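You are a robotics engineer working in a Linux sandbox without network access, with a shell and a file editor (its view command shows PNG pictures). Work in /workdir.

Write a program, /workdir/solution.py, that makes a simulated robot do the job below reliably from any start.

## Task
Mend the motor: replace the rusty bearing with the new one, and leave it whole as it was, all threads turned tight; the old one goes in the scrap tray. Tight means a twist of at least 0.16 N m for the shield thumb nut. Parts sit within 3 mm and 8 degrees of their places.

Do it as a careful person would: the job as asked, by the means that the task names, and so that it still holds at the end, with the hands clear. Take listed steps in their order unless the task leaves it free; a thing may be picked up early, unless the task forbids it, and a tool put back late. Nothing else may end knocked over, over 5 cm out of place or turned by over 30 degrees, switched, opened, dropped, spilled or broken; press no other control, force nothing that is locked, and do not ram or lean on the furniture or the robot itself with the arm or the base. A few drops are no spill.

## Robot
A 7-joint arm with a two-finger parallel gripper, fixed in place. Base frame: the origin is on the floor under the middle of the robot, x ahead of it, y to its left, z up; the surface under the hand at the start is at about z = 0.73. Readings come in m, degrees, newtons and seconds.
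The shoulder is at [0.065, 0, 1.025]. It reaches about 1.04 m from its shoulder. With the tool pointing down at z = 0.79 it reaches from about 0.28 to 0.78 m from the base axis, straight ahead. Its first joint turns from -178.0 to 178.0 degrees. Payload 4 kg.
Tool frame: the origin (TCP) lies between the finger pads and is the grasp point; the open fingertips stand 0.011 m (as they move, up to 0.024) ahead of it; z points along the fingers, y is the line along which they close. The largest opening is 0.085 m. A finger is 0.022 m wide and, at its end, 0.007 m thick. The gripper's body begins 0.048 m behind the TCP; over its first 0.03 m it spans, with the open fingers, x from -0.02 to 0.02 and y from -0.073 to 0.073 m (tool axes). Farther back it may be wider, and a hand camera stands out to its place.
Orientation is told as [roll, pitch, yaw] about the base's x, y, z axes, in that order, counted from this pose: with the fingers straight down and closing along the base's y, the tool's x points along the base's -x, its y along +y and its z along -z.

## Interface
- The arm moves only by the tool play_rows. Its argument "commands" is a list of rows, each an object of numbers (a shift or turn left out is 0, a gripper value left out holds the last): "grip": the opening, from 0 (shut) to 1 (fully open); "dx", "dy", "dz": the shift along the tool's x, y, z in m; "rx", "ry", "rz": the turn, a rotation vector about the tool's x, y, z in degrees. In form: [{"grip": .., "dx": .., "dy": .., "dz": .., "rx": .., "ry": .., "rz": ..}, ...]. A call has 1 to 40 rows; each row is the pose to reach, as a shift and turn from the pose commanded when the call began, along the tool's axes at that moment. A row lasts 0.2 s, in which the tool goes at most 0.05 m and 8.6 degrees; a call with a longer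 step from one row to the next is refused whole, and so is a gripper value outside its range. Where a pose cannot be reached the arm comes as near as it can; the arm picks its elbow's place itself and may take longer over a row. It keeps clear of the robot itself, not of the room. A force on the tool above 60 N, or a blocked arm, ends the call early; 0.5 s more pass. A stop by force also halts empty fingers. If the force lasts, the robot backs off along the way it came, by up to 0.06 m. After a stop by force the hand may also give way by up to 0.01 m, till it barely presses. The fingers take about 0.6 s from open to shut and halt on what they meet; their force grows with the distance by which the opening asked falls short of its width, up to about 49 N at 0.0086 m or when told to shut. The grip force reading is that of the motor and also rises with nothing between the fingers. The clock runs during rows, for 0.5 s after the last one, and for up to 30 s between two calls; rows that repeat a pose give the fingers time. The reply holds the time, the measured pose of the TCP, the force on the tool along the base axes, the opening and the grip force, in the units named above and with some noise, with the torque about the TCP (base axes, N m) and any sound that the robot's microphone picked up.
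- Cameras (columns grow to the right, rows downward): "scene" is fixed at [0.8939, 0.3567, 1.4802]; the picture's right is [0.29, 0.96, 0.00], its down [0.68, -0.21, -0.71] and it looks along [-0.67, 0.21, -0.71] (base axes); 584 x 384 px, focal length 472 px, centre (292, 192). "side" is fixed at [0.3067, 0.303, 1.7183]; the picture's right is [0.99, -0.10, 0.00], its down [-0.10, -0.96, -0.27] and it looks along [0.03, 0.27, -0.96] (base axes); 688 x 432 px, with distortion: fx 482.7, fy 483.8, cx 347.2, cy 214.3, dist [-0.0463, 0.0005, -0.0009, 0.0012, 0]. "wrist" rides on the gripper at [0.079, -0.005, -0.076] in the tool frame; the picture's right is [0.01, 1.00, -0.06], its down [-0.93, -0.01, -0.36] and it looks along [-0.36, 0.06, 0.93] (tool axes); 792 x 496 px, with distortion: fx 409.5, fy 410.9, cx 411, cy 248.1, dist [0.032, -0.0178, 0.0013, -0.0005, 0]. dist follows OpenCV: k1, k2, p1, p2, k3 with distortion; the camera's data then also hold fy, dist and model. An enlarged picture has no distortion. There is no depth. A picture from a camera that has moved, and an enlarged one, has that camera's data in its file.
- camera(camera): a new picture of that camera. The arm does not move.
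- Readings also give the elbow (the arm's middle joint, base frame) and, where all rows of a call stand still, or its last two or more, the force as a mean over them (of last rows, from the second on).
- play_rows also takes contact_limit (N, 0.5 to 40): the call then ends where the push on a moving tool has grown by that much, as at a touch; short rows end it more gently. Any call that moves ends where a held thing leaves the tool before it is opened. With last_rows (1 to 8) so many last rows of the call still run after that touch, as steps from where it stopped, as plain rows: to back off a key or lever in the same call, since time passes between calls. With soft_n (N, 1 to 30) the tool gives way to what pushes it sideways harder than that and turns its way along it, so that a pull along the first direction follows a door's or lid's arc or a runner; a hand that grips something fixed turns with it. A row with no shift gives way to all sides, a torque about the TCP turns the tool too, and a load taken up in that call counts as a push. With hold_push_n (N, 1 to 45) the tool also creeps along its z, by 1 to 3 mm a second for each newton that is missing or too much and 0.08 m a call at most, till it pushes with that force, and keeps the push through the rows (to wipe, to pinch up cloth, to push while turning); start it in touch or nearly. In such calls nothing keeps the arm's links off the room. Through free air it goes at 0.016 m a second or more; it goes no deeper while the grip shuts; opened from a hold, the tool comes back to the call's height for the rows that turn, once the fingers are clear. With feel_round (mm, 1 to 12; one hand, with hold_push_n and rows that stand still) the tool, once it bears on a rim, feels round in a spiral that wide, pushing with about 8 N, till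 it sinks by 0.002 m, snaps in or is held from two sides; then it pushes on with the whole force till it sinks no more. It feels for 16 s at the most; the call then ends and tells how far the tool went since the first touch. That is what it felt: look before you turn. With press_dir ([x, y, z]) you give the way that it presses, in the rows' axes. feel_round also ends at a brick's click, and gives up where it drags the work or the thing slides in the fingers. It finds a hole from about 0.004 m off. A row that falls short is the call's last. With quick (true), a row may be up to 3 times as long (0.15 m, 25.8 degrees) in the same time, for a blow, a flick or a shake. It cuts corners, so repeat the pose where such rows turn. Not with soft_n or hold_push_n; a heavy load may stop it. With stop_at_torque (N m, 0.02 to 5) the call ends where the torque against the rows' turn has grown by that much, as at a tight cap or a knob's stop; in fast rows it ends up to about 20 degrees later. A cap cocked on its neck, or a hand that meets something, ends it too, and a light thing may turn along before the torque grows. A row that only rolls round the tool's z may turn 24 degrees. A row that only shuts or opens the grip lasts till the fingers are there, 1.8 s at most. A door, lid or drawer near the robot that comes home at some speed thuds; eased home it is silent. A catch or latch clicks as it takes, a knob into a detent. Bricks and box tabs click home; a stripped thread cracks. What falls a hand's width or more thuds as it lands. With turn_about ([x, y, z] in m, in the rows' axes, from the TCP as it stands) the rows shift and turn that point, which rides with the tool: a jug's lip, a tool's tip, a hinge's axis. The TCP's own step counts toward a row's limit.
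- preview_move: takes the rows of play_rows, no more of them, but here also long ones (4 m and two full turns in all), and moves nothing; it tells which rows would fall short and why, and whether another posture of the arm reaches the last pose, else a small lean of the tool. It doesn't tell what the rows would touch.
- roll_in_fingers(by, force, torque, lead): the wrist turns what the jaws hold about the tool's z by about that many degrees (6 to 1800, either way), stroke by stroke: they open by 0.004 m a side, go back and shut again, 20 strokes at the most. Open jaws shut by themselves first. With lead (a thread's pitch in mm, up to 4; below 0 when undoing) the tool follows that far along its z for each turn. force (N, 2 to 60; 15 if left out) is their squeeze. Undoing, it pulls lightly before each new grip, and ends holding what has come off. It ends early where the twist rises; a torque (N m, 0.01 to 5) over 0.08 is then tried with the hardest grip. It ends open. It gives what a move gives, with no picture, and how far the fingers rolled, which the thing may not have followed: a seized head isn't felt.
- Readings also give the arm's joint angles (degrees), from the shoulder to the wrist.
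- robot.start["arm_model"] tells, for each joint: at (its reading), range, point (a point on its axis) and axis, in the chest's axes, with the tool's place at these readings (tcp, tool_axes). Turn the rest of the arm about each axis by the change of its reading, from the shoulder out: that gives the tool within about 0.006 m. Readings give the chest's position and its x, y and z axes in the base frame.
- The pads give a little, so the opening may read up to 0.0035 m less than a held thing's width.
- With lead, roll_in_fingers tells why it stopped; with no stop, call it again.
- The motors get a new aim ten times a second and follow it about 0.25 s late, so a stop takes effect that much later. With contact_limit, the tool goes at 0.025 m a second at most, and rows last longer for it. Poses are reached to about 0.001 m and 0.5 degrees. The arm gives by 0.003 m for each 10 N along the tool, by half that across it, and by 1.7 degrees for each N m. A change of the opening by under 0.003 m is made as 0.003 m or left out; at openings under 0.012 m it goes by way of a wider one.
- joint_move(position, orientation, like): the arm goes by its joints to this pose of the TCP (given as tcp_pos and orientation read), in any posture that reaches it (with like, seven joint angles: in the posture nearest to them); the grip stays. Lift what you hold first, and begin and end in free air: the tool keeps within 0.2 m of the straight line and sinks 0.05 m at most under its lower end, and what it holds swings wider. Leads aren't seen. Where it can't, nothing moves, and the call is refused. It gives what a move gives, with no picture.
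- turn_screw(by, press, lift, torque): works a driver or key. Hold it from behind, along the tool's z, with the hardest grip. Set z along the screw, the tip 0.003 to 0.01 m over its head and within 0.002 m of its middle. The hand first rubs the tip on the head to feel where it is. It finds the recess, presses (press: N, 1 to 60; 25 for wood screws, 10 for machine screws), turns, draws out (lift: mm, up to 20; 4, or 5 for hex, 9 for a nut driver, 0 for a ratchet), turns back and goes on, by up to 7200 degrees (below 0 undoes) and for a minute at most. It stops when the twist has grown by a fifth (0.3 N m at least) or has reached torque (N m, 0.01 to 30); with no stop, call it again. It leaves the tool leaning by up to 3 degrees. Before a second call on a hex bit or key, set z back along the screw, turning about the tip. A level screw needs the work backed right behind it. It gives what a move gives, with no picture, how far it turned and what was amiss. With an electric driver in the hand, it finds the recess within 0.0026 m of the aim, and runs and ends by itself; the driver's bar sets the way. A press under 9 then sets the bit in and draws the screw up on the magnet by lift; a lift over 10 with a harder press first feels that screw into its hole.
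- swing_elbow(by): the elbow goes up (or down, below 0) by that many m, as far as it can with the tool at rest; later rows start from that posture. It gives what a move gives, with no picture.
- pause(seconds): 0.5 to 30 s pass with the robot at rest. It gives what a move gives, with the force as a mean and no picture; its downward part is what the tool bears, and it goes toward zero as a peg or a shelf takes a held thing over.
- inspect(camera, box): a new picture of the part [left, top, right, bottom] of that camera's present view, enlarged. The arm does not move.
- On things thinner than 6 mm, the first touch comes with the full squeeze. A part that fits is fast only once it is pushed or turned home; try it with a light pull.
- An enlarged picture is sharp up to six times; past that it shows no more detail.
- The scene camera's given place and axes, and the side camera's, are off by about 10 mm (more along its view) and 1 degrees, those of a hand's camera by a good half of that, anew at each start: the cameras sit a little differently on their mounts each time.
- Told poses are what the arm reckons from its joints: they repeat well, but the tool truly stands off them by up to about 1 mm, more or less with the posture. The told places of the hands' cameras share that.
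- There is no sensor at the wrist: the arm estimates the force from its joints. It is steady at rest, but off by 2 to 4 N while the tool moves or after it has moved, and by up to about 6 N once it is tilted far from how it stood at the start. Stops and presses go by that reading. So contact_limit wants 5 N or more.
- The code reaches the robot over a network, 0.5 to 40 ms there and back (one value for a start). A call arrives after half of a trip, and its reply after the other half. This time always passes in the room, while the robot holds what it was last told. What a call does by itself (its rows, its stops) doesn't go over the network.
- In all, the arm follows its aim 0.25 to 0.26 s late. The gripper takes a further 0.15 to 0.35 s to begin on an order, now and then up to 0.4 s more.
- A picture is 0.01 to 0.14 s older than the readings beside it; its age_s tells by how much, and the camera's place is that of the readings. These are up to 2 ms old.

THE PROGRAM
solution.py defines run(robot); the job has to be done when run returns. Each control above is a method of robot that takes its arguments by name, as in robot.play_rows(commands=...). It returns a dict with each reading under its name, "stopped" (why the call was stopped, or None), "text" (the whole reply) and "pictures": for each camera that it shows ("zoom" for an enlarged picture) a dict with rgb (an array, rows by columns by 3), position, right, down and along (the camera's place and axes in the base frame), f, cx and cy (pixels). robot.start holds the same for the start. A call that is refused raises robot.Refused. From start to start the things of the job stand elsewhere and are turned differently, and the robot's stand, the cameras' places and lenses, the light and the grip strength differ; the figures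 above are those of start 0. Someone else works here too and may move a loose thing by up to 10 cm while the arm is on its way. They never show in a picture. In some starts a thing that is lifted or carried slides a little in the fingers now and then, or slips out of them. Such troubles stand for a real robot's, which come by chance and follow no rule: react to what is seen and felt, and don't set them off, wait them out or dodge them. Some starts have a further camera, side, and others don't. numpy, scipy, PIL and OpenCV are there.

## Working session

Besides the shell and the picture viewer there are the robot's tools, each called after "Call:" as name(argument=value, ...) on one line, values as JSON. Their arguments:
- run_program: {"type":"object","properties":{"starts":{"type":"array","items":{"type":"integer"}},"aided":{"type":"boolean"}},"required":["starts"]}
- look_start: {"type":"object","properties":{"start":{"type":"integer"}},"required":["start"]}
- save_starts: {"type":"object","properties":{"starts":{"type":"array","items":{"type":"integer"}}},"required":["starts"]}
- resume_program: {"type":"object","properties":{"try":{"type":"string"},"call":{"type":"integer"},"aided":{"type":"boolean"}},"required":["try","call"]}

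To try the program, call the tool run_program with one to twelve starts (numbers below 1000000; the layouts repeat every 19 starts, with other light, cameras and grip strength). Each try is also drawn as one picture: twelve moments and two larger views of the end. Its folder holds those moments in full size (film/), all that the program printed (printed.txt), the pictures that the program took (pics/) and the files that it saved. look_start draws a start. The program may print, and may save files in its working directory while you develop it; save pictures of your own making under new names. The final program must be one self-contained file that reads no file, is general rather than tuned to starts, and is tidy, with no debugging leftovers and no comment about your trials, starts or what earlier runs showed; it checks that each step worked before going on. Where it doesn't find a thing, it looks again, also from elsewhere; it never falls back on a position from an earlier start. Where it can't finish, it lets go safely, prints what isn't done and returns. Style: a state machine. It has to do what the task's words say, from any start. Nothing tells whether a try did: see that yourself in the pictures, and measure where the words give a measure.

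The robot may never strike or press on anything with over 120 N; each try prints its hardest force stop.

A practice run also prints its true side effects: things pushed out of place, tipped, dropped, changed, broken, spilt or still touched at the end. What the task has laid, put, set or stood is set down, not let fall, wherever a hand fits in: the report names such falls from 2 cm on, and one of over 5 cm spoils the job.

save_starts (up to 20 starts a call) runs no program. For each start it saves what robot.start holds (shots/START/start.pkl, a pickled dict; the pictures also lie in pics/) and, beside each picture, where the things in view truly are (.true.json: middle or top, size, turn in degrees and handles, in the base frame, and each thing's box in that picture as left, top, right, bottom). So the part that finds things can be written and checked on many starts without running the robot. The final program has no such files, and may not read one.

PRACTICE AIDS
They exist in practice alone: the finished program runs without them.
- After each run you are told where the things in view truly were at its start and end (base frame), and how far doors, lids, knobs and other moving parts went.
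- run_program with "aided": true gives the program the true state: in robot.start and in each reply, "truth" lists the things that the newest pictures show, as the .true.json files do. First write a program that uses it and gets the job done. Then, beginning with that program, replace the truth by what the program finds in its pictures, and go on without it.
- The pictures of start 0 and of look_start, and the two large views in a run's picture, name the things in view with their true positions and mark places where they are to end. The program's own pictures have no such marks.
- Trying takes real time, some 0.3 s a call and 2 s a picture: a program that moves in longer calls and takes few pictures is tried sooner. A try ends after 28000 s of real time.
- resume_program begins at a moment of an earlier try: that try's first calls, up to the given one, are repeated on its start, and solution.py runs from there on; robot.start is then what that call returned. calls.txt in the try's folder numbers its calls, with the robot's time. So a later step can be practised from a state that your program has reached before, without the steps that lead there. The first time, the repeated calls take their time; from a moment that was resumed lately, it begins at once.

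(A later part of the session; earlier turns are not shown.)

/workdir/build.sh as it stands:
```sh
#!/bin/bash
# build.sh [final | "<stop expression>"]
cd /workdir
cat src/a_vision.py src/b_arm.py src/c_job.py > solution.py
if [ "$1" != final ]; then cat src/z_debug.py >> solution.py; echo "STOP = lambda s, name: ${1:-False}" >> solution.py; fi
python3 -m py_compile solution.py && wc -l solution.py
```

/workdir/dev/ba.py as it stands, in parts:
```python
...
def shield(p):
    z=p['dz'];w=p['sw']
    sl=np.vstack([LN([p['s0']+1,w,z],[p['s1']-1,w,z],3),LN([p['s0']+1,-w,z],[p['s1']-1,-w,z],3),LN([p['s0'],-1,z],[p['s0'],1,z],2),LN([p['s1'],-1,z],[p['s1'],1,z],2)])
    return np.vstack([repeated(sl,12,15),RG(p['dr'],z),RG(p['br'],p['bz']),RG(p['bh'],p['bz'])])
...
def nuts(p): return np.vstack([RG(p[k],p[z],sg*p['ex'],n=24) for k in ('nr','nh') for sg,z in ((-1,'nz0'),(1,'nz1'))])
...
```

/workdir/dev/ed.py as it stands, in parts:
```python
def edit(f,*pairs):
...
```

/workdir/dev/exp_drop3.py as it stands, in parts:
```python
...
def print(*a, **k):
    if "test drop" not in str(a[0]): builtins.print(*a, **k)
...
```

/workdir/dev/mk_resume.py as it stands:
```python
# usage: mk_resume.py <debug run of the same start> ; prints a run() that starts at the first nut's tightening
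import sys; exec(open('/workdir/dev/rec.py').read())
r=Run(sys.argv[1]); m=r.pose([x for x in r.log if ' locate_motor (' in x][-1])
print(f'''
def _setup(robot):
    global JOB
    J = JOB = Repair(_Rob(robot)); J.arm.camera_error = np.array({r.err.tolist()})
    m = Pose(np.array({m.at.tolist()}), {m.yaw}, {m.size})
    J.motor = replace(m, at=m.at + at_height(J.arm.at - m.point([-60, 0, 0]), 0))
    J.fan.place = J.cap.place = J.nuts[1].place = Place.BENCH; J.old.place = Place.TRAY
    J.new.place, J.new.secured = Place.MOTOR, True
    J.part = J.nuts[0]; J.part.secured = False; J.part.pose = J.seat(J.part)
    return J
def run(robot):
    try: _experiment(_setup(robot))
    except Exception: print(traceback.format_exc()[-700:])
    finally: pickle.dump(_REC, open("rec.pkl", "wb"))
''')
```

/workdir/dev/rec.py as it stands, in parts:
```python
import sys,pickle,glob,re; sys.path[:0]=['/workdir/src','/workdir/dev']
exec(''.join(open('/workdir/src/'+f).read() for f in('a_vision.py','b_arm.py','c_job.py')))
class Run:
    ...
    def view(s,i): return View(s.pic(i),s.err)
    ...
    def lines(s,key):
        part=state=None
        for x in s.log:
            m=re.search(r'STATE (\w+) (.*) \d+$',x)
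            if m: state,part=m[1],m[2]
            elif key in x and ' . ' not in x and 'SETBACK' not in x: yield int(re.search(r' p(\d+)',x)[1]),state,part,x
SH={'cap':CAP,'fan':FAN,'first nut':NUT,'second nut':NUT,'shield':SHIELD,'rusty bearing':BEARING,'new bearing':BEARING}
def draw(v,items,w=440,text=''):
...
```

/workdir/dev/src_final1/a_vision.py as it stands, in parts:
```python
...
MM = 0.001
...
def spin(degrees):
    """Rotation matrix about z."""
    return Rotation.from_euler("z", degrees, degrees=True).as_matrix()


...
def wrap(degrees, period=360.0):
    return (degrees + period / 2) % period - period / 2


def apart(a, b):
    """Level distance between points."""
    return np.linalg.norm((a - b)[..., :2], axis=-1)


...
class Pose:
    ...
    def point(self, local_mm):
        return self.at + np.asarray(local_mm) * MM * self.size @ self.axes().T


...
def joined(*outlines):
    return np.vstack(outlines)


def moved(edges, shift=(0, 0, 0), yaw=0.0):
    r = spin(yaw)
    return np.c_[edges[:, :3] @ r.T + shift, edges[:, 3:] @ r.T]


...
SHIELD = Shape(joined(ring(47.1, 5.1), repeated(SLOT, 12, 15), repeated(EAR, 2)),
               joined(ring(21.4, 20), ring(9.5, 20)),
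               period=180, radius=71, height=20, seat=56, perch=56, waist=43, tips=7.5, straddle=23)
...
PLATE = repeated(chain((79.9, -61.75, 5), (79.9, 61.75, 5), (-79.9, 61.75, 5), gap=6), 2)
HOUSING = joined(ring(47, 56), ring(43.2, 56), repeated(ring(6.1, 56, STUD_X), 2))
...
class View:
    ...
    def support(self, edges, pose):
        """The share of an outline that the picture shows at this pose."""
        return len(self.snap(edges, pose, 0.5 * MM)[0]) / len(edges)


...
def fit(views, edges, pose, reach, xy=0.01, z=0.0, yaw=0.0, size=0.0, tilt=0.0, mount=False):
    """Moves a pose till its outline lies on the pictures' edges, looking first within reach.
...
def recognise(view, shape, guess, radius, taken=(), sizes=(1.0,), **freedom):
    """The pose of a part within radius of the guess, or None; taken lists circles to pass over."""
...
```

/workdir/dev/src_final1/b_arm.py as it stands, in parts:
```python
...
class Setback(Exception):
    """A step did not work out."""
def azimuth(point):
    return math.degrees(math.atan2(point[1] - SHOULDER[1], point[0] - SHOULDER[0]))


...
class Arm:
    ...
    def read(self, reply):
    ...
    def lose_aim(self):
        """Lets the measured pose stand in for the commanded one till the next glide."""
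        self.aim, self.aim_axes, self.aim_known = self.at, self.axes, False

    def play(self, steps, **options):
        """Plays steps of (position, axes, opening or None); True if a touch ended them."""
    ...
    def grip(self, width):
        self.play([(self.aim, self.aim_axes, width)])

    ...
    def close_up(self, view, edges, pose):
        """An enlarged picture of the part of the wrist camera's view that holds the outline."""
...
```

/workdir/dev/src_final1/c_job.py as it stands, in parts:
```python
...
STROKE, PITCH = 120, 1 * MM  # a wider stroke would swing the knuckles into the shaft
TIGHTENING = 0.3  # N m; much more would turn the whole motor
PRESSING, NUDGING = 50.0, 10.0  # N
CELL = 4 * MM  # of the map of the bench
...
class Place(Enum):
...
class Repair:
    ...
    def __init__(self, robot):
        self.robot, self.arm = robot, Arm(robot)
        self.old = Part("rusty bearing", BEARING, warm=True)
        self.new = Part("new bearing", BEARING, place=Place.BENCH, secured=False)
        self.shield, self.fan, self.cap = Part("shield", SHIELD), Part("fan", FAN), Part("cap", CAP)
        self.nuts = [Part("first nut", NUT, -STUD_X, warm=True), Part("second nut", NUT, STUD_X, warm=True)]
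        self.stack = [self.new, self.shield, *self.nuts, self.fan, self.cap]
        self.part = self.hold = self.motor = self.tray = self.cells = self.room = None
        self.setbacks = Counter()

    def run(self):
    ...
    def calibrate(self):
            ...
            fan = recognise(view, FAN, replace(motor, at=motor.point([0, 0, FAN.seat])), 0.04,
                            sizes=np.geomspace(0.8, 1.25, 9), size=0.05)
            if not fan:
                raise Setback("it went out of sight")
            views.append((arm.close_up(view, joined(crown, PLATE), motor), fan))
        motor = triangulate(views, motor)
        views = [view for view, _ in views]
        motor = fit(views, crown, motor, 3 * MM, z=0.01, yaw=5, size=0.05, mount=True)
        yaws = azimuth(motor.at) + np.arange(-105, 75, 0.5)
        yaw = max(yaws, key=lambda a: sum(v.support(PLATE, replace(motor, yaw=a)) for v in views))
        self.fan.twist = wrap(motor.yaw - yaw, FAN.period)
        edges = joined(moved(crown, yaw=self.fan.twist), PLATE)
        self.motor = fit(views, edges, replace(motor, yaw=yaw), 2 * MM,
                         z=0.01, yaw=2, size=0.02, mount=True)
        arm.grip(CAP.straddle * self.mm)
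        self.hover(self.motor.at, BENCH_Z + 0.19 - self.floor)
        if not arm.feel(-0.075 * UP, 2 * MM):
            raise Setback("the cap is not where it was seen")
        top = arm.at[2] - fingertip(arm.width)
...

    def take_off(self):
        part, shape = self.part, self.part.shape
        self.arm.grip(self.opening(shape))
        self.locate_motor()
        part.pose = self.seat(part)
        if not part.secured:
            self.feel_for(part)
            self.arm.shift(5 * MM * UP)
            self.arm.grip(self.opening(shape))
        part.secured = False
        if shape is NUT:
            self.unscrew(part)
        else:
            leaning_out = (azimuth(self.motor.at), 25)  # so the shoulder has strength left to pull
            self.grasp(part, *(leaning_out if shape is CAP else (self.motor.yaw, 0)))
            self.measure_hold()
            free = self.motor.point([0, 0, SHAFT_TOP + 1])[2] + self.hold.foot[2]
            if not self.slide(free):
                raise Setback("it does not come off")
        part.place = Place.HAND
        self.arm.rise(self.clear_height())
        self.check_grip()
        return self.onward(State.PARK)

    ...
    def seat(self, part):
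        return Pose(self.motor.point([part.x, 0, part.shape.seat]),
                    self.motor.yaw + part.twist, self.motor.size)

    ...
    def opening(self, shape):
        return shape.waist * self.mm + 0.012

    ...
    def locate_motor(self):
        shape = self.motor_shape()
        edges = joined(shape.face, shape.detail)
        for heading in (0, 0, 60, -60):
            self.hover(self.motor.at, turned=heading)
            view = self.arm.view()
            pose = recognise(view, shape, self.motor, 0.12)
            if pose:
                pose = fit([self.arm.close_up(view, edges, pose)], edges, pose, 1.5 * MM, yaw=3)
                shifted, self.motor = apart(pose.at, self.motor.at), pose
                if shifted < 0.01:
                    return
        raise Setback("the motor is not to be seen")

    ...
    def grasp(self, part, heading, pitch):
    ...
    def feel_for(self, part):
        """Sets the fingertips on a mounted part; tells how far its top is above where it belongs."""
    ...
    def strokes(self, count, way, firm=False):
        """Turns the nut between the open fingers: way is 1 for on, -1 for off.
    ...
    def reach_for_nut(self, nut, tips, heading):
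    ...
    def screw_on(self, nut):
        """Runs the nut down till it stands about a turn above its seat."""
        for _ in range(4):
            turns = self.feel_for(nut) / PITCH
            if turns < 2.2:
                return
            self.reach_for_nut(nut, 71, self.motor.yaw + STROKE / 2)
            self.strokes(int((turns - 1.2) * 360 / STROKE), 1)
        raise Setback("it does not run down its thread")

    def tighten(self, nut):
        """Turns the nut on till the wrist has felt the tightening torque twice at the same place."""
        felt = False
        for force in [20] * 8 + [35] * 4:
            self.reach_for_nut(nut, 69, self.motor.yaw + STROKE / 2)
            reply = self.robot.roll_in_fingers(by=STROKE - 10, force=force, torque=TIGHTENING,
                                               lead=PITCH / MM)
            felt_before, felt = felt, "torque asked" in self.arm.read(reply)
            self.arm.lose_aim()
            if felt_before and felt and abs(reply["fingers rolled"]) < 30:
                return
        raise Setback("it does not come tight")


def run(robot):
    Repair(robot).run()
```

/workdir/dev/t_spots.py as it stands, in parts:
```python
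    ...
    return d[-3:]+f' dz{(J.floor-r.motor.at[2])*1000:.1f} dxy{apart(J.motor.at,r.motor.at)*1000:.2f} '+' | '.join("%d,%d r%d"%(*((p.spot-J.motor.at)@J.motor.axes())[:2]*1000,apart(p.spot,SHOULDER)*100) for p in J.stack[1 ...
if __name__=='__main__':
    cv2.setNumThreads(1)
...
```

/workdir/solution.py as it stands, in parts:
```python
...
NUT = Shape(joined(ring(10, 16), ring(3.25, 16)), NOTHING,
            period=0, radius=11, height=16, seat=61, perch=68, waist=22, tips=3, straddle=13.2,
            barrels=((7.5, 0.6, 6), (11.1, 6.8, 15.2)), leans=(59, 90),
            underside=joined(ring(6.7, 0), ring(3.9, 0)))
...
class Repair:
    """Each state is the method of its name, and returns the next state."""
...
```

```bash
cd /workdir && cat > dev/t_house.py <<'E'
exec(open('/workdir/dev/rec.py').read())
from multiprocessing import Pool
def one(d):
    r=Run(d.split('/')[-1]); out=[]
    if r.motor is None: return out
    good=None
    for p,state,part,x in r.lines(' locate_motor ('):
        pose=r.pose(x)
        bare=(state,part) in(('take_off','rusty bearing'),('mount','new bearing'),('fetch','shield'))
        if not bare:
            if part in('shield','second nut'): good=pose
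            continue
        i=p if r.P[p][0]['f']<470 else p-1
        if r.P[i][1] is None: continue
        v=r.view(i); row=[]
        for face in (HOUSING,joined(HOUSING,PLATE)):
            for g in (good,replace(good,at=good.at+[.05,-.04,0],yaw=good.yaw+37)):
                q=recognise(v,replace(SHIELD,face=face),g,.12)
                row+=[np.nan]*3 if q is None else [wrap(q.yaw-good.yaw,180),apart(q.at,good.at)*1e3,v.support(face,q)]
        out.append((d.split('/')[-1],i,state,row))
    return out
if __name__=='__main__':
    D=[d for a in('025','030','031') for d in sorted(glob.glob(f'/workdir/runs/{a}_*'))]
    with Pool(6) as P: O=sum(P.map(one,D),[])
    A=np.array([o[3] for o in O]); print(len(A))
    for k,n in enumerate(('house','house moved','plate','plate moved')):
        a=A[:,3*k:3*k+3]; print(n,'none',np.isnan(a[:,0]).sum(),'bad yaw',(abs(a[:,0])>2).sum(),'bad pos',(a[:,1]>3).sum(),'support',np.nanpercentile(a[:,2],[0,5,50]).round(2))
    for o in O:
        a=np.array(o[3])
        if not (abs(a[6::3])<2).all(): print(o[:3],a.round(2))
E
nproc; OMP_NUM_THREADS=1 OPENBLAS_NUM_THREADS=1 python3 dev/t_house.py
```

```text
2
112
house none 0 bad yaw 3 bad pos 0 support [0.61 0.66 0.74]
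house moved none 0 bad yaw 18 bad pos 0 support [0.6  0.65 0.74]
plate none 0 bad yaw 0 bad pos 0 support [0.74 0.76 0.81]
plate moved none 102 bad yaw 7 bad pos 0 support [0.5  0.51 0.55]
('025_start100', 57, 'take_off') [-0.38  0.37  0.78 -0.35  0.36  0.77 -0.09  0.23  0.87   nan   nan   nan]
('025_start100', 70, 'mount') [ 9.500e-01  4.000e-02  7.200e-01 -5.136e+01  4.000e-02  6.900e-01
 -8.000e-02  1.500e-01  8.100e-01        nan        nan        nan]
('025_start100', 74, 'fetch') [ 0.31  0.18  0.74  0.32  0.18  0.74 -0.1   0.21  0.83   nan   nan   nan]
('025_start101', 57, 'take_off') [-0.37  0.1   0.79 -0.36  0.1   0.78  0.03  0.08  0.85   nan   nan   nan]
('025_start101', 70, 'mount') [-0.67  0.28  0.72 -0.67  0.28  0.72  0.06  0.37  0.79   nan   nan   nan]
('025_start101', 74, 'fetch') [-0.31  0.51  0.75 -0.3   0.51  0.75  0.04  0.44  0.83   nan   nan   nan]
('025_start102', 59, 'take_off') [-0.36  0.12  0.75 -0.36  0.12  0.75  0.16  0.09  0.81   nan   nan   nan]
('025_start102', 72, 'mount') [ 0.67  0.12  0.67 -0.95  0.13  0.7   0.1   0.16  0.77   nan   nan   nan]
('025_start102', 76, 'fetch') [-0.02  0.4   0.75 -0.04  0.39  0.74  0.24  0.34  0.82   nan   nan   nan]
('025_start103', 57, 'take_off') [0.14 0.25 0.76 0.05 0.26 0.76 0.04 0.33 0.83  nan  nan  nan]
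('025_start103', 70, 'mount') [  0.8    0.48   0.72 -12.42   0.47   0.66  -0.02   0.55   0.78    nan
    nan    nan]
('025_start103', 74, 'fetch') [ 0.12  0.07  0.78 -0.64  0.09  0.76 -0.03  0.15  0.84   nan   nan   nan]
('025_start104', 61, 'take_off') [ 0.27  0.18  0.74 -0.47  0.18  0.73  0.01  0.12  0.82   nan   nan   nan]
('025_start104', 74, 'mount') [-7.500e-01  5.600e-01  7.200e-01 -4.581e+01  5.600e-01  7.000e-01
  2.000e-02  4.900e-01  7.900e-01        nan        nan        nan]
('025_start104', 78, 'fetch') [ 0.3   0.43  0.78  0.31  0.43  0.78 -0.01  0.36  0.82   nan   nan   nan]
('025_start105', 57, 'take_off') [ 0.07  0.15  0.76 -0.47  0.15  0.74 -0.03  0.21  0.83   nan   nan   nan]
('025_start105', 70, 'mount') [  0.87   0.09   0.69 -46.56   0.08   0.68  -0.06   0.06   0.77    nan
    nan    nan]
('025_start105', 74, 'fetch') [-0.46  0.37  0.72 -0.45  0.37  0.72 -0.04  0.31  0.83   nan   nan   nan]
('025_start106', 59, 'take_off') [-0.69  0.43  0.75 -0.71  0.43  0.76 -0.23  0.39  0.85   nan   nan   nan]
('025_start106', 72, 'mount') [-1.02  0.44  0.73  0.63  0.43  0.69 -0.2   0.4   0.8    nan   nan   nan]
('025_start106', 76, 'fetch') [-0.69  0.46  0.78 -0.69  0.46  0.78 -0.25  0.41  0.85   nan   nan   nan]
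('025_start107', 59, 'take_off') [-0.36  0.24  0.78 -0.37  0.24  0.78  0.13  0.29  0.84   nan   nan   nan]
('025_start107', 72, 'mount') [  0.31   0.19   0.73 -45.42   0.19   0.69   0.08   0.24   0.79   5.45
   0.2    0.55]
('025_start107', 76, 'fetch') [0.75 0.13 0.78 0.27 0.12 0.77 0.29 0.05 0.82  nan  nan  nan]
('025_start108', 51, 'take_off') [-0.54  0.23  0.79 -0.54  0.23  0.79  0.02  0.31  0.85   nan   nan   nan]
('025_start108', 64, 'mount') [-0.69  0.18  0.69 -0.7   0.18  0.69 -0.01  0.22  0.77   nan   nan   nan]
('025_start108', 68, 'fetch') [-0.42  0.05  0.79 -0.42  0.05  0.79  0.07  0.1   0.84   nan   nan   nan]
('025_start109', 59, 'take_off') [-0.38  0.09  0.73  0.52  0.11  0.73  0.09  0.    0.82   nan   nan   nan]
('025_start109', 72, 'mount') [  0.59   0.16   0.7  -46.24   0.15   0.68   0.08   0.18   0.8     nan
    nan    nan]
('025_start109', 76, 'fetch') [-0.45  0.58  0.74 -0.46  0.58  0.74  0.07  0.52  0.84   nan   nan   nan]
('025_start110', 73, 'mount') [ 0.76  0.47  0.69 -0.91  0.47  0.69 -0.11  0.43  0.76   nan   nan   nan]
('025_start110', 77, 'fetch') [-0.71  1.    0.74 -0.71  1.    0.74 -0.08  1.    0.82   nan   nan   nan]
('025_start111', 52, 'take_off') [0.15 0.22 0.74 0.15 0.22 0.74 0.03 0.18 0.81  nan  nan  nan]
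('025_start111', 77, 'mount') [ 0.76  0.21  0.74 -0.98  0.22  0.73 -0.    0.17  0.79   nan   nan   nan]
('025_start111', 81, 'fetch') [0.04 0.85 0.74 0.04 0.85 0.74 0.02 0.83 0.8   nan  nan  nan]
('030_start200', 59, 'take_off') [-0.73  0.14  0.73 -0.73  0.14  0.73 -0.16  0.09  0.84   nan   nan   nan]
('030_start200', 74, 'mount') [-46.64   0.28   0.64 -46.64   0.28   0.64  -0.17   0.45   0.75    nan
    nan    nan]
('030_start200', 78, 'fetch') [ -0.6    0.39   0.76 -15.65   0.41   0.68  -0.21   0.32   0.77    nan
    nan    nan]
('030_start200', 91, 'fetch') [ -0.25   0.3    0.74 -17.4    0.3    0.69  -0.21   0.25   0.78    nan
    nan    nan]
('030_start200', 105, 'fetch') [-0.7   0.13  0.73 -0.72  0.13  0.72 -0.19  0.15  0.81   nan   nan   nan]
('030_start201', 58, 'take_off') [ 0.45  0.26  0.76  0.44  0.26  0.76 -0.14  0.19  0.83   nan   nan   nan]
('030_start201', 73, 'mount') [  0.45   0.13   0.69 -44.51   0.13   0.66  -0.18   0.1    0.76    nan
    nan    nan]
('030_start201', 77, 'fetch') [ 0.3   0.69  0.68  0.32  0.68  0.69 -0.24  0.6   0.78   nan   nan   nan]
('030_start202', 57, 'take_off') [ 0.    0.09  0.77 -0.47  0.08  0.8  -0.06  0.03  0.83   nan   nan   nan]
('030_start202', 70, 'mount') [ 7.10e-01  2.60e-01  7.40e-01 -5.11e+01  2.50e-01  6.90e-01 -5.00e-02
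  3.40e-01  8.00e-01       nan       nan       nan]
('030_start202', 74, 'fetch') [0.04 0.58 0.75 0.1  0.59 0.74 0.03 0.56 0.83  nan  nan  nan]
('030_start203', 59, 'take_off') [ 0.51  0.24  0.69  0.48  0.24  0.69 -0.03  0.26  0.78   nan   nan   nan]
('030_start203', 72, 'mount') [ 7.00e-01  1.00e-02  6.60e-01 -4.36e+01  1.00e-02  6.20e-01 -8.00e-02
  5.00e-02  7.70e-01       nan       nan       nan]
('030_start203', 76, 'fetch') [ 0.3   0.37  0.74  0.3   0.37  0.74 -0.06  0.4   0.81   nan   nan   nan]
('030_start204', 57, 'take_off') [-0.3   0.35  0.74 -0.3   0.35  0.74  0.04  0.35  0.83   nan   nan   nan]
('030_start204', 70, 'mount') [-0.43  0.97  0.75 -0.43  0.97  0.75  0.08  0.95  0.81   nan   nan   nan]
('030_start204', 74, 'fetch') [-0.15  0.74  0.78 -0.15  0.74  0.78  0.07  0.7   0.83   nan   nan   nan]
('030_start205', 59, 'take_off') [0.4  0.08 0.76 0.4  0.08 0.76 0.03 0.12 0.84  nan  nan  nan]
('030_start205', 72, 'mount') [ 0.81  0.23  0.7  26.04  0.22  0.68 -0.04  0.32  0.82   nan   nan   nan]
('030_start205', 76, 'fetch') [-0.56  0.07  0.73 -0.56  0.07  0.73  0.04  0.07  0.85   nan   nan   nan]
('030_start206', 64, 'take_off') [ 0.15  0.15  0.78  0.14  0.15  0.78 -0.03  0.12  0.85   nan   nan   nan]
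('030_start206', 77, 'mount') [-4.627e+01  9.000e-02  7.300e-01 -4.626e+01  9.000e-02  7.300e-01
 -5.000e-02  3.000e-02  8.100e-01        nan        nan        nan]
('030_start206', 81, 'fetch') [ 0.56  0.39  0.76  0.56  0.39  0.77 -0.2   0.38  0.81   nan   nan   nan]
('030_start207', 62, 'take_off') [-0.47  0.28  0.76 -0.47  0.28  0.76 -0.    0.21  0.84   nan   nan   nan]
('030_start207', 79, 'mount') [ 0.8   0.37  0.72 -0.73  0.37  0.69 -0.02  0.31  0.81   nan   nan   nan]
('030_start207', 83, 'fetch') [-0.35  0.04  0.77 -0.35  0.04  0.77  0.07  0.07  0.88   nan   nan   nan]
('030_start208', 59, 'take_off') [0.35 0.15 0.76 0.34 0.15 0.76 0.02 0.19 0.83  nan  nan  nan]
('030_start208', 74, 'mount') [ 0.62  0.2   0.71 -0.89  0.21  0.72  0.03  0.19  0.81   nan   nan   nan]
('030_start208', 78, 'fetch') [ 0.19  0.08  0.77  0.19  0.08  0.77 -0.06  0.09  0.83   nan   nan   nan]
('030_start209', 62, 'take_off') [0.43 0.09 0.8  0.42 0.09 0.8  0.02 0.14 0.85  nan  nan  nan]
('030_start209', 75, 'mount') [ 0.62  0.08  0.72 -1.02  0.08  0.7  -0.04  0.1   0.78   nan   nan   nan]
('030_start209', 79, 'fetch') [ 0.16  0.3   0.8   0.15  0.3   0.8  -0.14  0.29  0.83   nan   nan   nan]
('030_start210', 66, 'mount') [ 0.78  0.18  0.71  0.11  0.18  0.7  -0.03  0.22  0.78  3.95  0.18  0.54]
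('030_start210', 78, 'mount') [-0.13  0.3   0.69 -0.46  0.3   0.73 -0.04  0.35  0.76  5.21  0.31  0.5 ]
('030_start211', 57, 'take_off') [-0.62  0.35  0.7   0.37  0.31  0.7   0.02  0.27  0.8    nan   nan   nan]
('030_start211', 70, 'mount') [ 0.92  0.52  0.64 -0.93  0.54  0.65 -0.05  0.46  0.75   nan   nan   nan]
('030_start211', 74, 'fetch') [-0.79  0.74  0.69  0.    0.73  0.68 -0.2   0.65  0.77   nan   nan   nan]
('031_start212', 56, 'take_off') [-0.55  0.18  0.78 -0.55  0.18  0.78  0.05  0.07  0.84   nan   nan   nan]
('031_start212', 69, 'mount') [0.73 0.13 0.7  0.06 0.13 0.67 0.01 0.19 0.75  nan  nan  nan]
('031_start212', 73, 'fetch') [-0.56  0.3   0.8  -0.56  0.3   0.79 -0.01  0.28  0.83   nan   nan   nan]
('031_start213', 57, 'take_off') [ 0.21  0.12  0.76  0.2   0.12  0.76 -0.02  0.23  0.82   nan   nan   nan]
('031_start213', 72, 'mount') [-1.13  0.23  0.69 -0.24  0.23  0.66 -0.09  0.28  0.77   nan   nan   nan]
('031_start213', 76, 'fetch') [-0.35  0.13  0.73 -0.32  0.14  0.73 -0.09  0.06  0.78   nan   nan   nan]
('031_start214', 57, 'take_off') [-0.53  0.39  0.78 -0.53  0.39  0.78  0.    0.29  0.8    nan   nan   nan]
('031_start214', 72, 'mount') [ 0.95  0.11  0.67  0.95  0.11  0.67 -0.    0.03  0.76   nan   nan   nan]
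('031_start214', 76, 'fetch') [-0.65  0.69  0.76 -0.65  0.69  0.76 -0.07  0.68  0.81   nan   nan   nan]
('031_start215', 56, 'take_off') [-0.69  0.11  0.76 -0.71  0.11  0.74 -0.04  0.11  0.82   nan   nan   nan]
('031_start215', 69, 'mount') [ -0.82   0.19   0.69 -46.89   0.2    0.67  -0.06   0.16   0.77    nan
    nan    nan]
('031_start215', 73, 'fetch') [-0.71  0.51  0.75  0.06  0.54  0.77 -0.1   0.53  0.83   nan   nan   nan]
('031_start216', 58, 'take_off') [-0.35  0.2   0.76 -0.35  0.2   0.76 -0.05  0.15  0.83   nan   nan   nan]
('031_start216', 71, 'mount') [ 0.63  0.27  0.7  31.6   0.27  0.64 -0.05  0.27  0.79   nan   nan   nan]
('031_start216', 75, 'fetch') [ 0.14  0.41  0.76 -0.54  0.41  0.76 -0.06  0.37  0.82   nan   nan   nan]
('031_start216', 85, 'fetch') [-0.11  0.56  0.7  -0.15  0.56  0.69 -0.09  0.51  0.8    nan   nan   nan]
('031_start217', 61, 'take_off') [-0.26  0.28  0.77 -0.28  0.28  0.77 -0.05  0.25  0.85   nan   nan   nan]
('031_start217', 74, 'mount') [ 0.64  0.43  0.69 -0.78  0.42  0.68 -0.06  0.4   0.79   nan   nan   nan]
('031_start217', 78, 'fetch') [-0.17  0.16  0.75 -0.17  0.16  0.75  0.    0.15  0.82   nan   nan   nan]
('031_start218', 61, 'take_off') [0.55 0.13 0.69 0.52 0.13 0.7  0.09 0.16 0.8   nan  nan  nan]
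('031_start218', 74, 'mount') [-4.562e+01  1.000e-01  6.100e-01 -9.800e-01  9.000e-02  6.000e-01
 -2.000e-02  1.900e-01  7.400e-01        nan        nan        nan]
('031_start218', 78, 'fetch') [ 0.62  0.37  0.72 -3.97  0.35  0.67 -0.09  0.41  0.8    nan   nan   nan]
('031_start219', 59, 'take_off') [-0.59  0.17  0.77  0.79  0.15  0.72 -0.03  0.25  0.83   nan   nan   nan]
('031_start219', 72, 'mount') [ 1.020e+00  1.400e-01  7.000e-01 -4.359e+01  1.400e-01  6.900e-01
 -1.000e-02  1.900e-01  7.800e-01        nan        nan        nan]
('031_start219', 76, 'fetch') [-0.47  0.25  0.78 -0.48  0.25  0.78 -0.02  0.18  0.82   nan   nan   nan]
('031_start220', 57, 'take_off') [0.03 0.48 0.78 0.02 0.48 0.78 0.03 0.42 0.85  nan  nan  nan]
('031_start220', 70, 'mount') [ 0.68  0.33  0.74 -0.83  0.33  0.72 -0.02  0.29  0.81   nan   nan   nan]
('031_start220', 74, 'fetch') [ 0.08  0.42  0.77  0.04  0.42  0.77 -0.01  0.38  0.83   nan   nan   nan]
('031_start221', 61, 'take_off') [-0.48  0.09  0.76  0.14  0.07  0.78 -0.    0.05  0.83   nan   nan   nan]
('031_start221', 74, 'mount') [-0.61  0.25  0.65  0.65  0.25  0.66 -0.05  0.23  0.75  4.34  0.25  0.52]
('031_start221', 78, 'fetch') [-0.55  0.42  0.74  0.28  0.41  0.76  0.01  0.39  0.83   nan   nan   nan]
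('031_start222', 51, 'take_off') [ 0.02  0.4   0.75  0.04  0.4   0.75 -0.01  0.34  0.81   nan   nan   nan]
('031_start222', 64, 'mount') [ 0.71  0.46  0.65  0.68  0.47  0.65 -0.04  0.38  0.74   nan   nan   nan]
('031_start222', 68, 'fetch') [ 0.29  0.34  0.73  0.3   0.34  0.72 -0.04  0.26  0.78   nan   nan   nan]
('031_start223', 61, 'take_off') [-0.4   0.19  0.75  0.16  0.17  0.8   0.06  0.12  0.84  3.58  0.21  0.58]
('031_start223', 74, 'mount') [0.7  0.29 0.71 0.57 0.28 0.71 0.07 0.34 0.81 5.28 0.3  0.51]
('031_start223', 78, 'fetch') [-0.41  0.46  0.73 -0.25  0.5   0.74  0.06  0.48  0.83  5.31  0.54  0.56]
```

```bash
cd /workdir && cat dev/ed.py && python3 - <<'E'
import sys; sys.path.insert(0,'dev')
from ed import edit
edit('c_job.py',
("""        yaws = azimuth(motor.at) + np.arange(-105, 75, 0.5)
        yaw = max(yaws, key=lambda a: sum(v.support(PLATE, replace(motor, yaw=a)) for v in views))
""","""        yaw = plate_heading(views, motor, azimuth(motor.at) - 15)
"""),
("""            if pose:
                pose = fit([self.arm.close_up(view, edges, pose)], edges, pose, 1.5 * MM, yaw=3)
""","""            if pose:
                if self.fan.place is not Place.MOTOR:
                    pose = replace(pose, yaw=plate_heading([view], pose, self.motor.yaw))
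                pose = fit([self.arm.close_up(view, edges, pose)], edges, pose, 1.5 * MM, yaw=3)
"""),
("""        \"\"\"Runs the nut down till it stands about a turn above its seat.\"\"\"
        for _ in range(4):
            turns = self.feel_for(nut) / PITCH
            if turns < 2.2:
                return
            self.reach_for_nut(nut, 71, self.motor.yaw + STROKE / 2)
            self.strokes(int((turns - 1.2) * 360 / STROKE), 1)
""","""        \"\"\"Runs the nut down till it stands a turn or two above its seat.\"\"\"
        for _ in range(4):
            turns = self.feel_for(nut) / PITCH - 1.7
            if turns < 1:
                return
            self.reach_for_nut(nut, 71, self.motor.yaw + STROKE / 2)
            self.strokes(int(turns * 360 / STROKE), 1)
"""))
s=open('src/c_job.py').read()
a=s.index('    def tighten(self, nut):'); b=s.index('\ndef run(robot):')
s=s[:a]+'''    def tighten(self, nut):
        """Rolls the nut on till it has resisted twice; while the pads slip, it grips harder and asks less.

        The wrist may miss the twist of a nut that is seated already, so such a nut gets short rolls.
        """
        proofs = any(self.resists(nut, by, 20, TIGHTENING) for by in [SHORT_ROLL] + [LONG_ROLL] * 10)
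        for slips in range(8):
            proofs += self.resists(nut, SHORT_ROLL, 20 + 3 * slips, TIGHTENING - 0.012 * slips)
            if proofs == 2:
                return
        raise Setback("it does not come tight")

    def resists(self, nut, by, force, torque):
        """Rolls the nut on once; True if the wrist felt the torque, or the whole motor turned along."""
        before = self.seat(nut)
        self.reach_for_nut(nut, 69, self.motor.yaw + by / 2)
        stopped = self.arm.read(self.robot.roll_in_fingers(by=by, force=force, torque=torque, lead=PITCH / MM))
        self.arm.lose_aim()
        self.locate_motor()
        dragged = before.yaw - self.motor.yaw > 6 and apart(before.at, self.seat(nut).at) < 0.01
        if dragged:
            self.swing_back(nut, before.yaw)
        return dragged or "torque asked" in stopped

    def swing_back(self, nut, yaw):
        """Takes the motor by its shield and swings it round the nut, back to that heading."""
        arm, pivot, angle = self.arm, self.seat(nut).at, yaw - self.motor.yaw
        self.part, self.shield.pose = self.shield, self.seat(self.shield)
        arm.grip(self.opening(SHIELD))
        self.grasp(self.shield, yaw - angle / 2, 0)
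        arm.play([(pivot + spin(a) @ (arm.aim - pivot), spin(a) @ arm.aim_axes, None)
                  for a in np.linspace(0, angle, 25)])
        self.hold = None
        arm.grip(self.opening(SHIELD))
        self.locate_motor()
        self.part = nut
        if abs(yaw - self.motor.yaw) > 10:
            raise Setback("the motor has turned along and does not swing back")

'''+s[b:]
s=s.replace('''TIGHTENING = 0.3  # N m; much more would turn the whole motor
''','''SHORT_ROLL, LONG_ROLL = 25, 85
TIGHTENING = 0.3  # N m; much more would turn the whole motor
''')
open('src/c_job.py','w').write(s)
E
grep -n "^def " src/a_vision.py; sed -n '/^def triangulate(/,/^def /p' src/a_vision.py
```

```text
def edit(f,*pairs):
    f='/workdir/src/'+f; s=open(f).read()
    for p in pairs:
        if len(p)==2:
            assert s.count(p[0])==1,(s.count(p[0]),p[0]); s=s.replace(*p)
        else:
            assert s.count(p[0])==1,(s.count(p[0]),p[0]); i=s.index(p[0]); j=s.index(p[1],i+1); s=s[:i]+p[2]+s[j:]
    open(f,'w').write(s)
24:def spin(degrees):
29:def turn(vector):
34:def wrap(degrees, period=360.0):
38:def apart(a, b):
43:def covered(point, circles):
47:def at_height(point, z):
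72:def ring(radius, z, x=0.0, start=0.0, end=360.0):
80:def chain(*corners, gap=4.0):
90:def joined(*outlines):
94:def moved(edges, shift=(0, 0, 0), yaw=0.0):
99:def repeated(edges, times, first=0.0):
160:def sample(image, pixels):
165:def slopes(image):
169:def tint(colours):
256:def summits(scores, places, radius, taken, spacing):
268:def search(view, face, guess, radius, period, sizes, taken):
300:def fit(views, edges, pose, reach, xy=0.01, z=0.0, yaw=0.0, size=0.0, tilt=0.0, mount=False):
333:def recognise(view, shape, guess, radius, taken=(), sizes=(1.0,), **freedom):
348:def recognise_askew(view, shape, guess, radius, taken):
367:def outline_from(view, shape, pose):
381:def attitude(view, shape, guess):
397:def warmth(view, pose):
403:def find_lumps(view, middle, radius, taken):
423:def find_tray(view, middle):
443:def triangulate(sightings, motor):
def triangulate(sightings, motor):
    """A first motor pose and camera mount from (view, pose of the fan in it) pairs."""
    points = FAN.face[:, :3]
    pixels = [view.project(replace(fan, yaw=motor.yaw + wrap(fan.yaw - motor.yaw, FAN.period)).point(points))
              for view, fan in sightings]
    spread = np.r_[0.02, 0.02, 0.01, 5, 0.1, MOUNT_ERROR]

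    def apply(values):
        d = values * spread
        for view, _ in sightings:
            view.correct(d[5:])
        return Pose(motor.at + d[:3], motor.yaw + d[3], 1 + d[4])

    def misfit(values):
        places = apply(values).point(points + [0, 0, FAN.seat])
        gaps = [view.project(places) - seen for (view, _), seen in zip(sightings, pixels)]
        return np.r_[np.ravel(gaps) / 20, values]

    return apply(optimize.least_squares(misfit, np.zeros(len(spread))).x)
```

```bash
cd /workdir && python3 - <<'E'
import sys; sys.path.insert(0,'dev')
from ed import edit
edit('a_vision.py',("def triangulate(sightings, motor):",'''def plate_heading(views, motor, near):
    """The motor's heading, within a quarter turn of near, at which its base plate fits the views best."""
    return max(near + np.arange(-90, 90, 0.5),
               key=lambda yaw: sum(view.support(PLATE, replace(motor, yaw=yaw)) for view in views))


def triangulate(sightings, motor):'''))
edit('c_job.py',
("proofs = any(self.resists(nut, by, 20, TIGHTENING) for by in [SHORT_ROLL] + [LONG_ROLL] * 10)","proofs = int(any(self.resists(nut, by, 20, TIGHTENING) for by in [SHORT_ROLL] + [LONG_ROLL] * 10))"),
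("""        stopped = self.arm.read(self.robot.roll_in_fingers(by=by, force=force, torque=torque, lead=PITCH / MM))
""","""        reply = self.robot.roll_in_fingers(by=by, force=force, torque=torque, lead=PITCH / MM)
        felt = "torque asked" in self.arm.read(reply)
"""),
('return dragged or "torque asked" in stopped','return felt or dragged'))
E
cat > dev/t_house.py <<'E'
exec(open('/workdir/dev/rec.py').read())
from multiprocessing import Pool
import time
def one(d):
    r=Run(d.split('/')[-1]); out=[]
    if r.motor is None: return out
    good=None
    for p,state,part,x in r.lines(' locate_motor ('):
        pose=r.pose(x)
        bare=(state,part) in(('take_off','rusty bearing'),('mount','new bearing'),('fetch','shield'))
        if not bare:
            if part in('shield','first nut','second nut'): good=pose
            else: continue
        i=p if r.P[p][0]['f']<470 else p-1
        if r.P[i][1] is None: continue
        v=r.view(i); row=[]
        face=HOUSING if bare else moved(SHIELD.face,[0,0,SHIELD.seat])
        piv=good.point([-60,0,0]); a=(20,45,70)[p%3]
        for g in (good,replace(good,at=piv+spin(a)@(good.at-piv),yaw=good.yaw+a)):
            q=recognise(v,replace(SHIELD,face=face),g,.12); t=time.time()
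            row+=[np.nan]*3 if q is None else [plate_heading([v],q,g.yaw)-good.yaw,apart(q.at,good.at)*1e3,time.time()-t]
        out.append((d.split('/')[-1],i,state,part,row))
    return out
if __name__=='__main__':
    D=[d for a in('025','030','031') for d in sorted(glob.glob(f'/workdir/runs/{a}_*'))]
    with Pool(2) as P: O=sum(P.map(one,D),[])
    A=np.array([o[4] for o in O]); print(len(A))
    for k,n in enumerate(('still','moved')):
        a=A[:,3*k:3*k+3]; print(n,'none',np.isnan(a[:,0]).sum(),'bad yaw',(abs(a[:,0])>1.6).sum(),'bad pos',(a[:,1]>3).sum(),'time',np.nanmean(a[:,2]).round(2))
    for o in [o for o in O if not (abs(np.array(o[4])[::3])<1.6).all()][:15]: print(o[:4],np.round(o[4],1).tolist())
E
OMP_NUM_THREADS=1 OPENBLAS_NUM_THREADS=1 python3 dev/t_house.py
```

```text
296
still none 0 bad yaw 0 bad pos 0 time 0.1
moved none 0 bad yaw 0 bad pos 0 time 0.1
```

```bash
cd /workdir && cat > dev/exp_t2.py <<'E'

def _rel(J):
    T = _S["truth"]; s = J.seat(J.nuts[0]).at
    nut = [x["yaw"] for x in T if x["name"] == "shield thumb nut" and apart(np.array(x["centre"]), s) < .02]
    m = [(x["centre"][:2], x["yaw"]) for x in T if x["name"] == "fan motor"]
    return (wrap(m[0][1] - nut[0]) if m and nut else None), m
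_plain = Repair.resists
def _resists(J, nut, *a):
    out = _plain(J, nut, *a); r = [r for n, k, r in _REC if n == "roll_in_fingers"][-1]
    print(" ", np.round(a, 2).tolist(), r.get("fingers rolled"), "T" if r["stopped"] else "-", out, *_rel(J)); return out
Repair.resists = _resists
def _experiment(J):
    nut = J.part; J.arm.grip(J.opening(NUT)); J.locate_motor()
    for rep in range(REPS):
        try: J.tighten(nut); print("tight", _rel(J))
        except Setback as e: print("setback", e)
        if rep == 0 and DRAG:
            for by in (85, 25): J.resists(nut, by, 30, 3.0)
        J.reach_for_nut(nut, 71, J.motor.yaw - STROKE / 2); J.strokes(1, -1, firm=True); J.locate_motor(); print("loose", _rel(J))
E
./build.sh && python3 dev/mk_resume.py 041_start311 >> solution.py && cat dev/exp_t2.py >> solution.py && echo "REPS, DRAG = 4, True" >> solution.py
```

```text
1701 solution.py
```

Call:
resume_program(try="040_start311", call=427, aided=true)

```text
start 311: the program ran to its end; ended at 1228 s after 330 calls; force stops 0; side effects: motor nut0 was turned back after it was tightened; picture: runs/045_start311/film.png
truly, at the start (base frame, m): new bearing middle [0.532, 0.406, 0.753], turned 5.0 degrees; motor end shield middle [0.367, 0.487, 0.812], turned 5.0 degrees; motor fan middle [0.367, 0.494, 0.837], turned 5.0 degrees; shield thumb nut middle [0.309, 0.483, 0.815], turned 5.0 degrees; shield thumb nut middle [0.425, 0.492, 0.817], turned -18.0 degrees; shaft cap middle [0.367, 0.487, 0.866], turned 5.0 degrees; motor scrap top [0.652, 0.403, 0.752], turned -177.0 degrees; fan motor middle [0.367, 0.487, 0.808], turned 5.0 degrees; motor job board middle [0.368, 0.478, 0.742], turned 5.0 degrees; scrap tray middle [0.652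, 0.403, 0.76], turned -177.0 degrees
truly, at the end (base frame, m): new bearing middle [0.373, 0.479, 0.811], turned 1.0 degrees; motor end shield middle [0.373, 0.479, 0.812], turned 1.0 degrees; motor fan middle [0.203, 0.377, 0.77], turned 5.0 degrees; shield thumb nut middle [0.314, 0.478, 0.815], turned -103.0 degrees; shield thumb nut middle [0.479, 0.39, 0.756], turned -71.0 degrees; shaft cap middle [0.508, 0.477, 0.755], turned 50.0 degrees; rusty bearing middle [0.654, 0.403, 0.757], turned 93.0 degrees; motor scrap top [0.652, 0.403, 0.752], turned -177.0 degrees; fan motor middle [0.372, 0.479, 0.808], turned 1.0 degrees; motor job board middle [0.368, 0.478, 0.742], turned 5.0 degrees; motor leaflet middle [0.407, 0.765, 0.869], turned 1.0 degrees; scrap tray middle [0.652, 0.403, 0.76], turned -177.0 degrees
  [25.0, 20.0, 0.3] 25.0 - False -101.0 [([0.367, 0.485], 5.0)]
  [85.0, 20.0, 0.3] 85.0 - False -16.0 [([0.367, 0.485], 5.0)]
  [85.0, 20.0, 0.3] 85.0 - False 69.0 [([0.367, 0.485], 5.0)]
  [85.0, 20.0, 0.3] 85.0 - False 154.0 [([0.367, 0.485], 5.0)]
  [85.0, 20.0, 0.3] 60.0 T True -129.0 [([0.366, 0.484], 5.0)]
  [25.0, 20.0, 0.3] 25.0 - True -118.0 [([0.367, 0.484], 4.0)]
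tight (-118.0, [([0.367, 0.484], 4.0)])
  [85.0, 30.0, 3.0] 85.0 - True -114.0 [([0.371, 0.482], 3.0)]
  [25.0, 30.0, 3.0] 25.0 - True -114.0 [([0.373, 0.481], 1.0)]
loose (128.0, [([0.374, 0.481], 3.0)])
  [25.0, 20.0, 0.3] 25.0 - False 153.0 [([0.374, 0.481], 3.0)]
  [85.0, 20.0, 0.3] 85.0 - True -124.0 [([0.375, 0.481], 2.0)]
  [25.0, 20.0, 0.3] 25.0 - True -121.0 [([0.377, 0.481], 1.0)]
tight (-121.0, [([0.377, 0.481], 1.0)])
loose (121.0, [([0.377, 0.481], 2.0)])
  [25.0, 20.0, 0.3] 25.0 - False 146.0 [([0.377, 0.481], 2.0)]
  [85.0, 20.0, 0.3] 61.0 T True -132.0 [([0.376, 0.48], 0.0)]
  [25.0, 20.0, 0.3] 1.0 T True -130.0 [([0.375, 0.479], 0.0)]
tight (-130.0, [([0.375, 0.479], 0.0)])
loose (111.0, [([0.375, 0.479], 1.0)])
  [25.0, 20.0, 0.3] 25.0 - False 136.0 [([0.375, 0.479], 1.0)]
  [85.0, 20.0, 0.3] 60.0 T True -139.0 [([0.373, 0.479], 0.0)]
  [25.0, 20.0, 0.3] 1.0 T True -137.0 [([0.372, 0.479], 1.0)]
tight (-137.0, [([0.372, 0.479], 1.0)])
loose (104.0, [([0.372, 0.479], 1.0)])
```

```bash
cd /workdir && ./build.sh && python3 dev/mk_resume.py 041_start303 >> solution.py && cat dev/exp_t2.py >> solution.py && echo "REPS, DRAG = 5, False" >> solution.py
```

```text
1701 solution.py
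```

Call:
resume_program(try="041_start303", call=424, aided=true)

```text
start 303: the program ran to its end; ended at 1358 s after 367 calls; force stops 0; side effects: motor nut0 was turned back after it was tightened; picture: runs/046_start303/film.png
truly, at the start (base frame, m): new bearing middle [0.286, -0.502, 0.739], turned -97.0 degrees; motor end shield middle [0.398, -0.359, 0.796], turned -97.0 degrees; motor fan middle [0.404, -0.36, 0.82], turned -97.0 degrees; shield thumb nut middle [0.392, -0.414, 0.798], turned -97.0 degrees; shaft cap middle [0.398, -0.359, 0.848], turned -97.0 degrees; motor scrap top [0.272, -0.622, 0.738], turned -97.0 degrees; fan motor middle [0.398, -0.359, 0.792], turned -97.0 degrees; motor job board middle [0.389, -0.358, 0.729], turned -97.0 degrees; scrap tray middle [0.272, -0.622, 0.745], turned -97.0 degrees
truly, at the end (base frame, m): new bearing middle [0.398, -0.354, 0.795], turned -95.0 degrees; motor end shield middle [0.399, -0.355, 0.796], turned -97.0 degrees; motor fan middle [0.356, -0.164, 0.755], turned -97.0 degrees; shield thumb nut middle [0.405, -0.299, 0.799], turned 35.0 degrees; shield thumb nut middle [0.274, -0.443, 0.742], turned -159.0 degrees; shaft cap middle [0.347, -0.483, 0.741], turned -57.0 degrees; rusty bearing middle [0.272, -0.625, 0.743], turned -7.0 degrees; motor scrap top [0.272, -0.622, 0.738], turned -97.0 degrees; fan motor middle [0.398, -0.354, 0.792], turned -97.0 degrees; motor job board middle [0.389, -0.358, 0.729], turned -97.0 degrees; motor leaflet middle [0.696, -0.443, 0.856], turned -102.0 degrees; scrap tray middle [0.272, -0.622, 0.745], turned -97.0 degrees
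  [25.0, 20.0, 0.3] 25.0 - False -111.0 [([0.399, -0.359], -97.0)]
  [85.0, 20.0, 0.3] 85.0 - False -27.0 [([0.399, -0.359], -97.0)]
  [85.0, 20.0, 0.3] 85.0 - False 58.0 [([0.399, -0.359], -97.0)]
  [85.0, 20.0, 0.3] 85.0 - False 144.0 [([0.398, -0.359], -97.0)]
  [85.0, 20.0, 0.3] 85.0 - False -131.0 [([0.398, -0.359], -97.0)]
  [85.0, 20.0, 0.3] 85.0 - False -46.0 [([0.398, -0.358], -97.0)]
  [85.0, 20.0, 0.3] 85.0 - False -19.0 [([0.398, -0.358], -97.0)]
  [85.0, 20.0, 0.3] 59.0 T True -18.0 [([0.399, -0.358], -97.0)]
  [25.0, 20.0, 0.3] 9.0 T True -18.0 [([0.399, -0.357], -97.0)]
tight (-18.0, [([0.399, -0.357], -97.0)])
loose (-133.0, [([0.399, -0.357], -97.0)])
  [25.0, 20.0, 0.3] 25.0 - False -107.0 [([0.399, -0.357], -97.0)]
  [85.0, 20.0, 0.3] 60.0 T True -25.0 [([0.399, -0.357], -97.0)]
  [25.0, 20.0, 0.3] 1.0 T True -22.0 [([0.399, -0.357], -97.0)]
tight (-22.0, [([0.399, -0.357], -97.0)])
loose (-135.0, [([0.399, -0.357], -97.0)])
  [25.0, 20.0, 0.3] 25.0 - False -110.0 [([0.399, -0.357], -97.0)]
  [85.0, 20.0, 0.3] 85.0 - False -32.0 [([0.399, -0.357], -97.0)]
  [85.0, 20.0, 0.3] 1.0 T True -20.0 [([0.399, -0.356], -97.0)]
  [25.0, 20.0, 0.3] 25.0 - False -20.0 [([0.399, -0.356], -97.0)]
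  [25.0, 23.0, 0.29] 9.0 T True -20.0 [([0.399, -0.356], -97.0)]
tight (-20.0, [([0.399, -0.356], -97.0)])
loose (-134.0, [([0.398, -0.356], -97.0)])
  [25.0, 20.0, 0.3] 25.0 - False -109.0 [([0.398, -0.356], -97.0)]
  [85.0, 20.0, 0.3] 85.0 - False -32.0 [([0.398, -0.356], -97.0)]
  [85.0, 20.0, 0.3] 1.0 T True -20.0 [([0.398, -0.355], -97.0)]
  [25.0, 20.0, 0.3] 9.0 T True -20.0 [([0.398, -0.355], -97.0)]
tight (-20.0, [([0.398, -0.355], -97.0)])
loose (-134.0, [([0.398, -0.355], -97.0)])
  [25.0, 20.0, 0.3] 25.0 - False -109.0 [([0.398, -0.355], -97.0)]
  [85.0, 20.0, 0.3] 85.0 - False -32.0 [([0.398, -0.355], -97.0)]
  [85.0, 20.0, 0.3] 85.0 - False -19.0 [([0.398, -0.355], -97.0)]
  [85.0, 20.0, 0.3] 85.0 - False -18.0 [([0.398, -0.355], -97.0)]
  [85.0, 20.0, 0.3] 1.0 T True -21.0 [([0.398, -0.355], -97.0)]
  [25.0, 20.0, 0.3] 9.0 T True -20.0 [([0.398, -0.354], -97.0)]
tight (-20.0, [([0.398, -0.354], -97.0)])
loose (-132.0, [([0.398, -0.354], -97.0)])
```

```bash
cd /workdir && python3 - <<'E'
import pickle,numpy as np
w=lambda a:(a+180)%360-180
for run in ('044_start303',):
    D=pickle.load(open(f'runs/{run}/wring.pkl','rb'))
    rows=[(n,r) for n,rs in D for r in rs if not n.startswith('open')]
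    print(' '.join(f"{w(r[3]-r[2]):.0f}:{r[0]:.2f}" for n,r in rows[-75:]))
E
```

```text
-83:0.23 -80:0.19 -76:0.09 -72:0.01 -68:0.08 -64:0.22 -60:0.17 -56:0.11 -52:0.22 -48:0.11 -44:0.14 -40:0.29 -36:0.32 -32:0.24 -28:0.24 -26:0.24 -23:0.41 -21:0.48 -20:0.59 -20:0.24 -20:0.24 -20:0.28 -20:0.18 -20:0.41 -20:0.38 -20:0.39 -20:0.43 -20:0.44 -20:0.44 -20:0.38 -20:0.38 -20:0.45 -20:0.52 -20:0.39 -20:0.51 -19:0.55 -19:0.21 -19:0.53 -19:0.53 -19:0.50 -19:0.49 -19:0.48 -18:0.33 -18:0.39 -18:0.46 -18:0.34 -18:0.32 -18:0.17 -18:0.15 -18:0.00 -18:0.33 -18:0.35 -18:0.34 -18:0.41 -18:0.46 -18:0.36 -17:0.26 -17:0.34 -17:0.30 -17:0.17 -17:0.00 -17:0.17 -17:0.28 -17:0.67 -17:0.56 -17:0.45 -17:0.52 -17:0.31 -17:0.32 -17:0.30 -17:0.31 -17:0.25 -17:0.33 -17:0.20 -17:0.16
```

```bash
cd /workdir && ./build.sh final && awk 'length>110' solution.py; ./build.sh
```

```text
1641 solution.py
1701 solution.py
```

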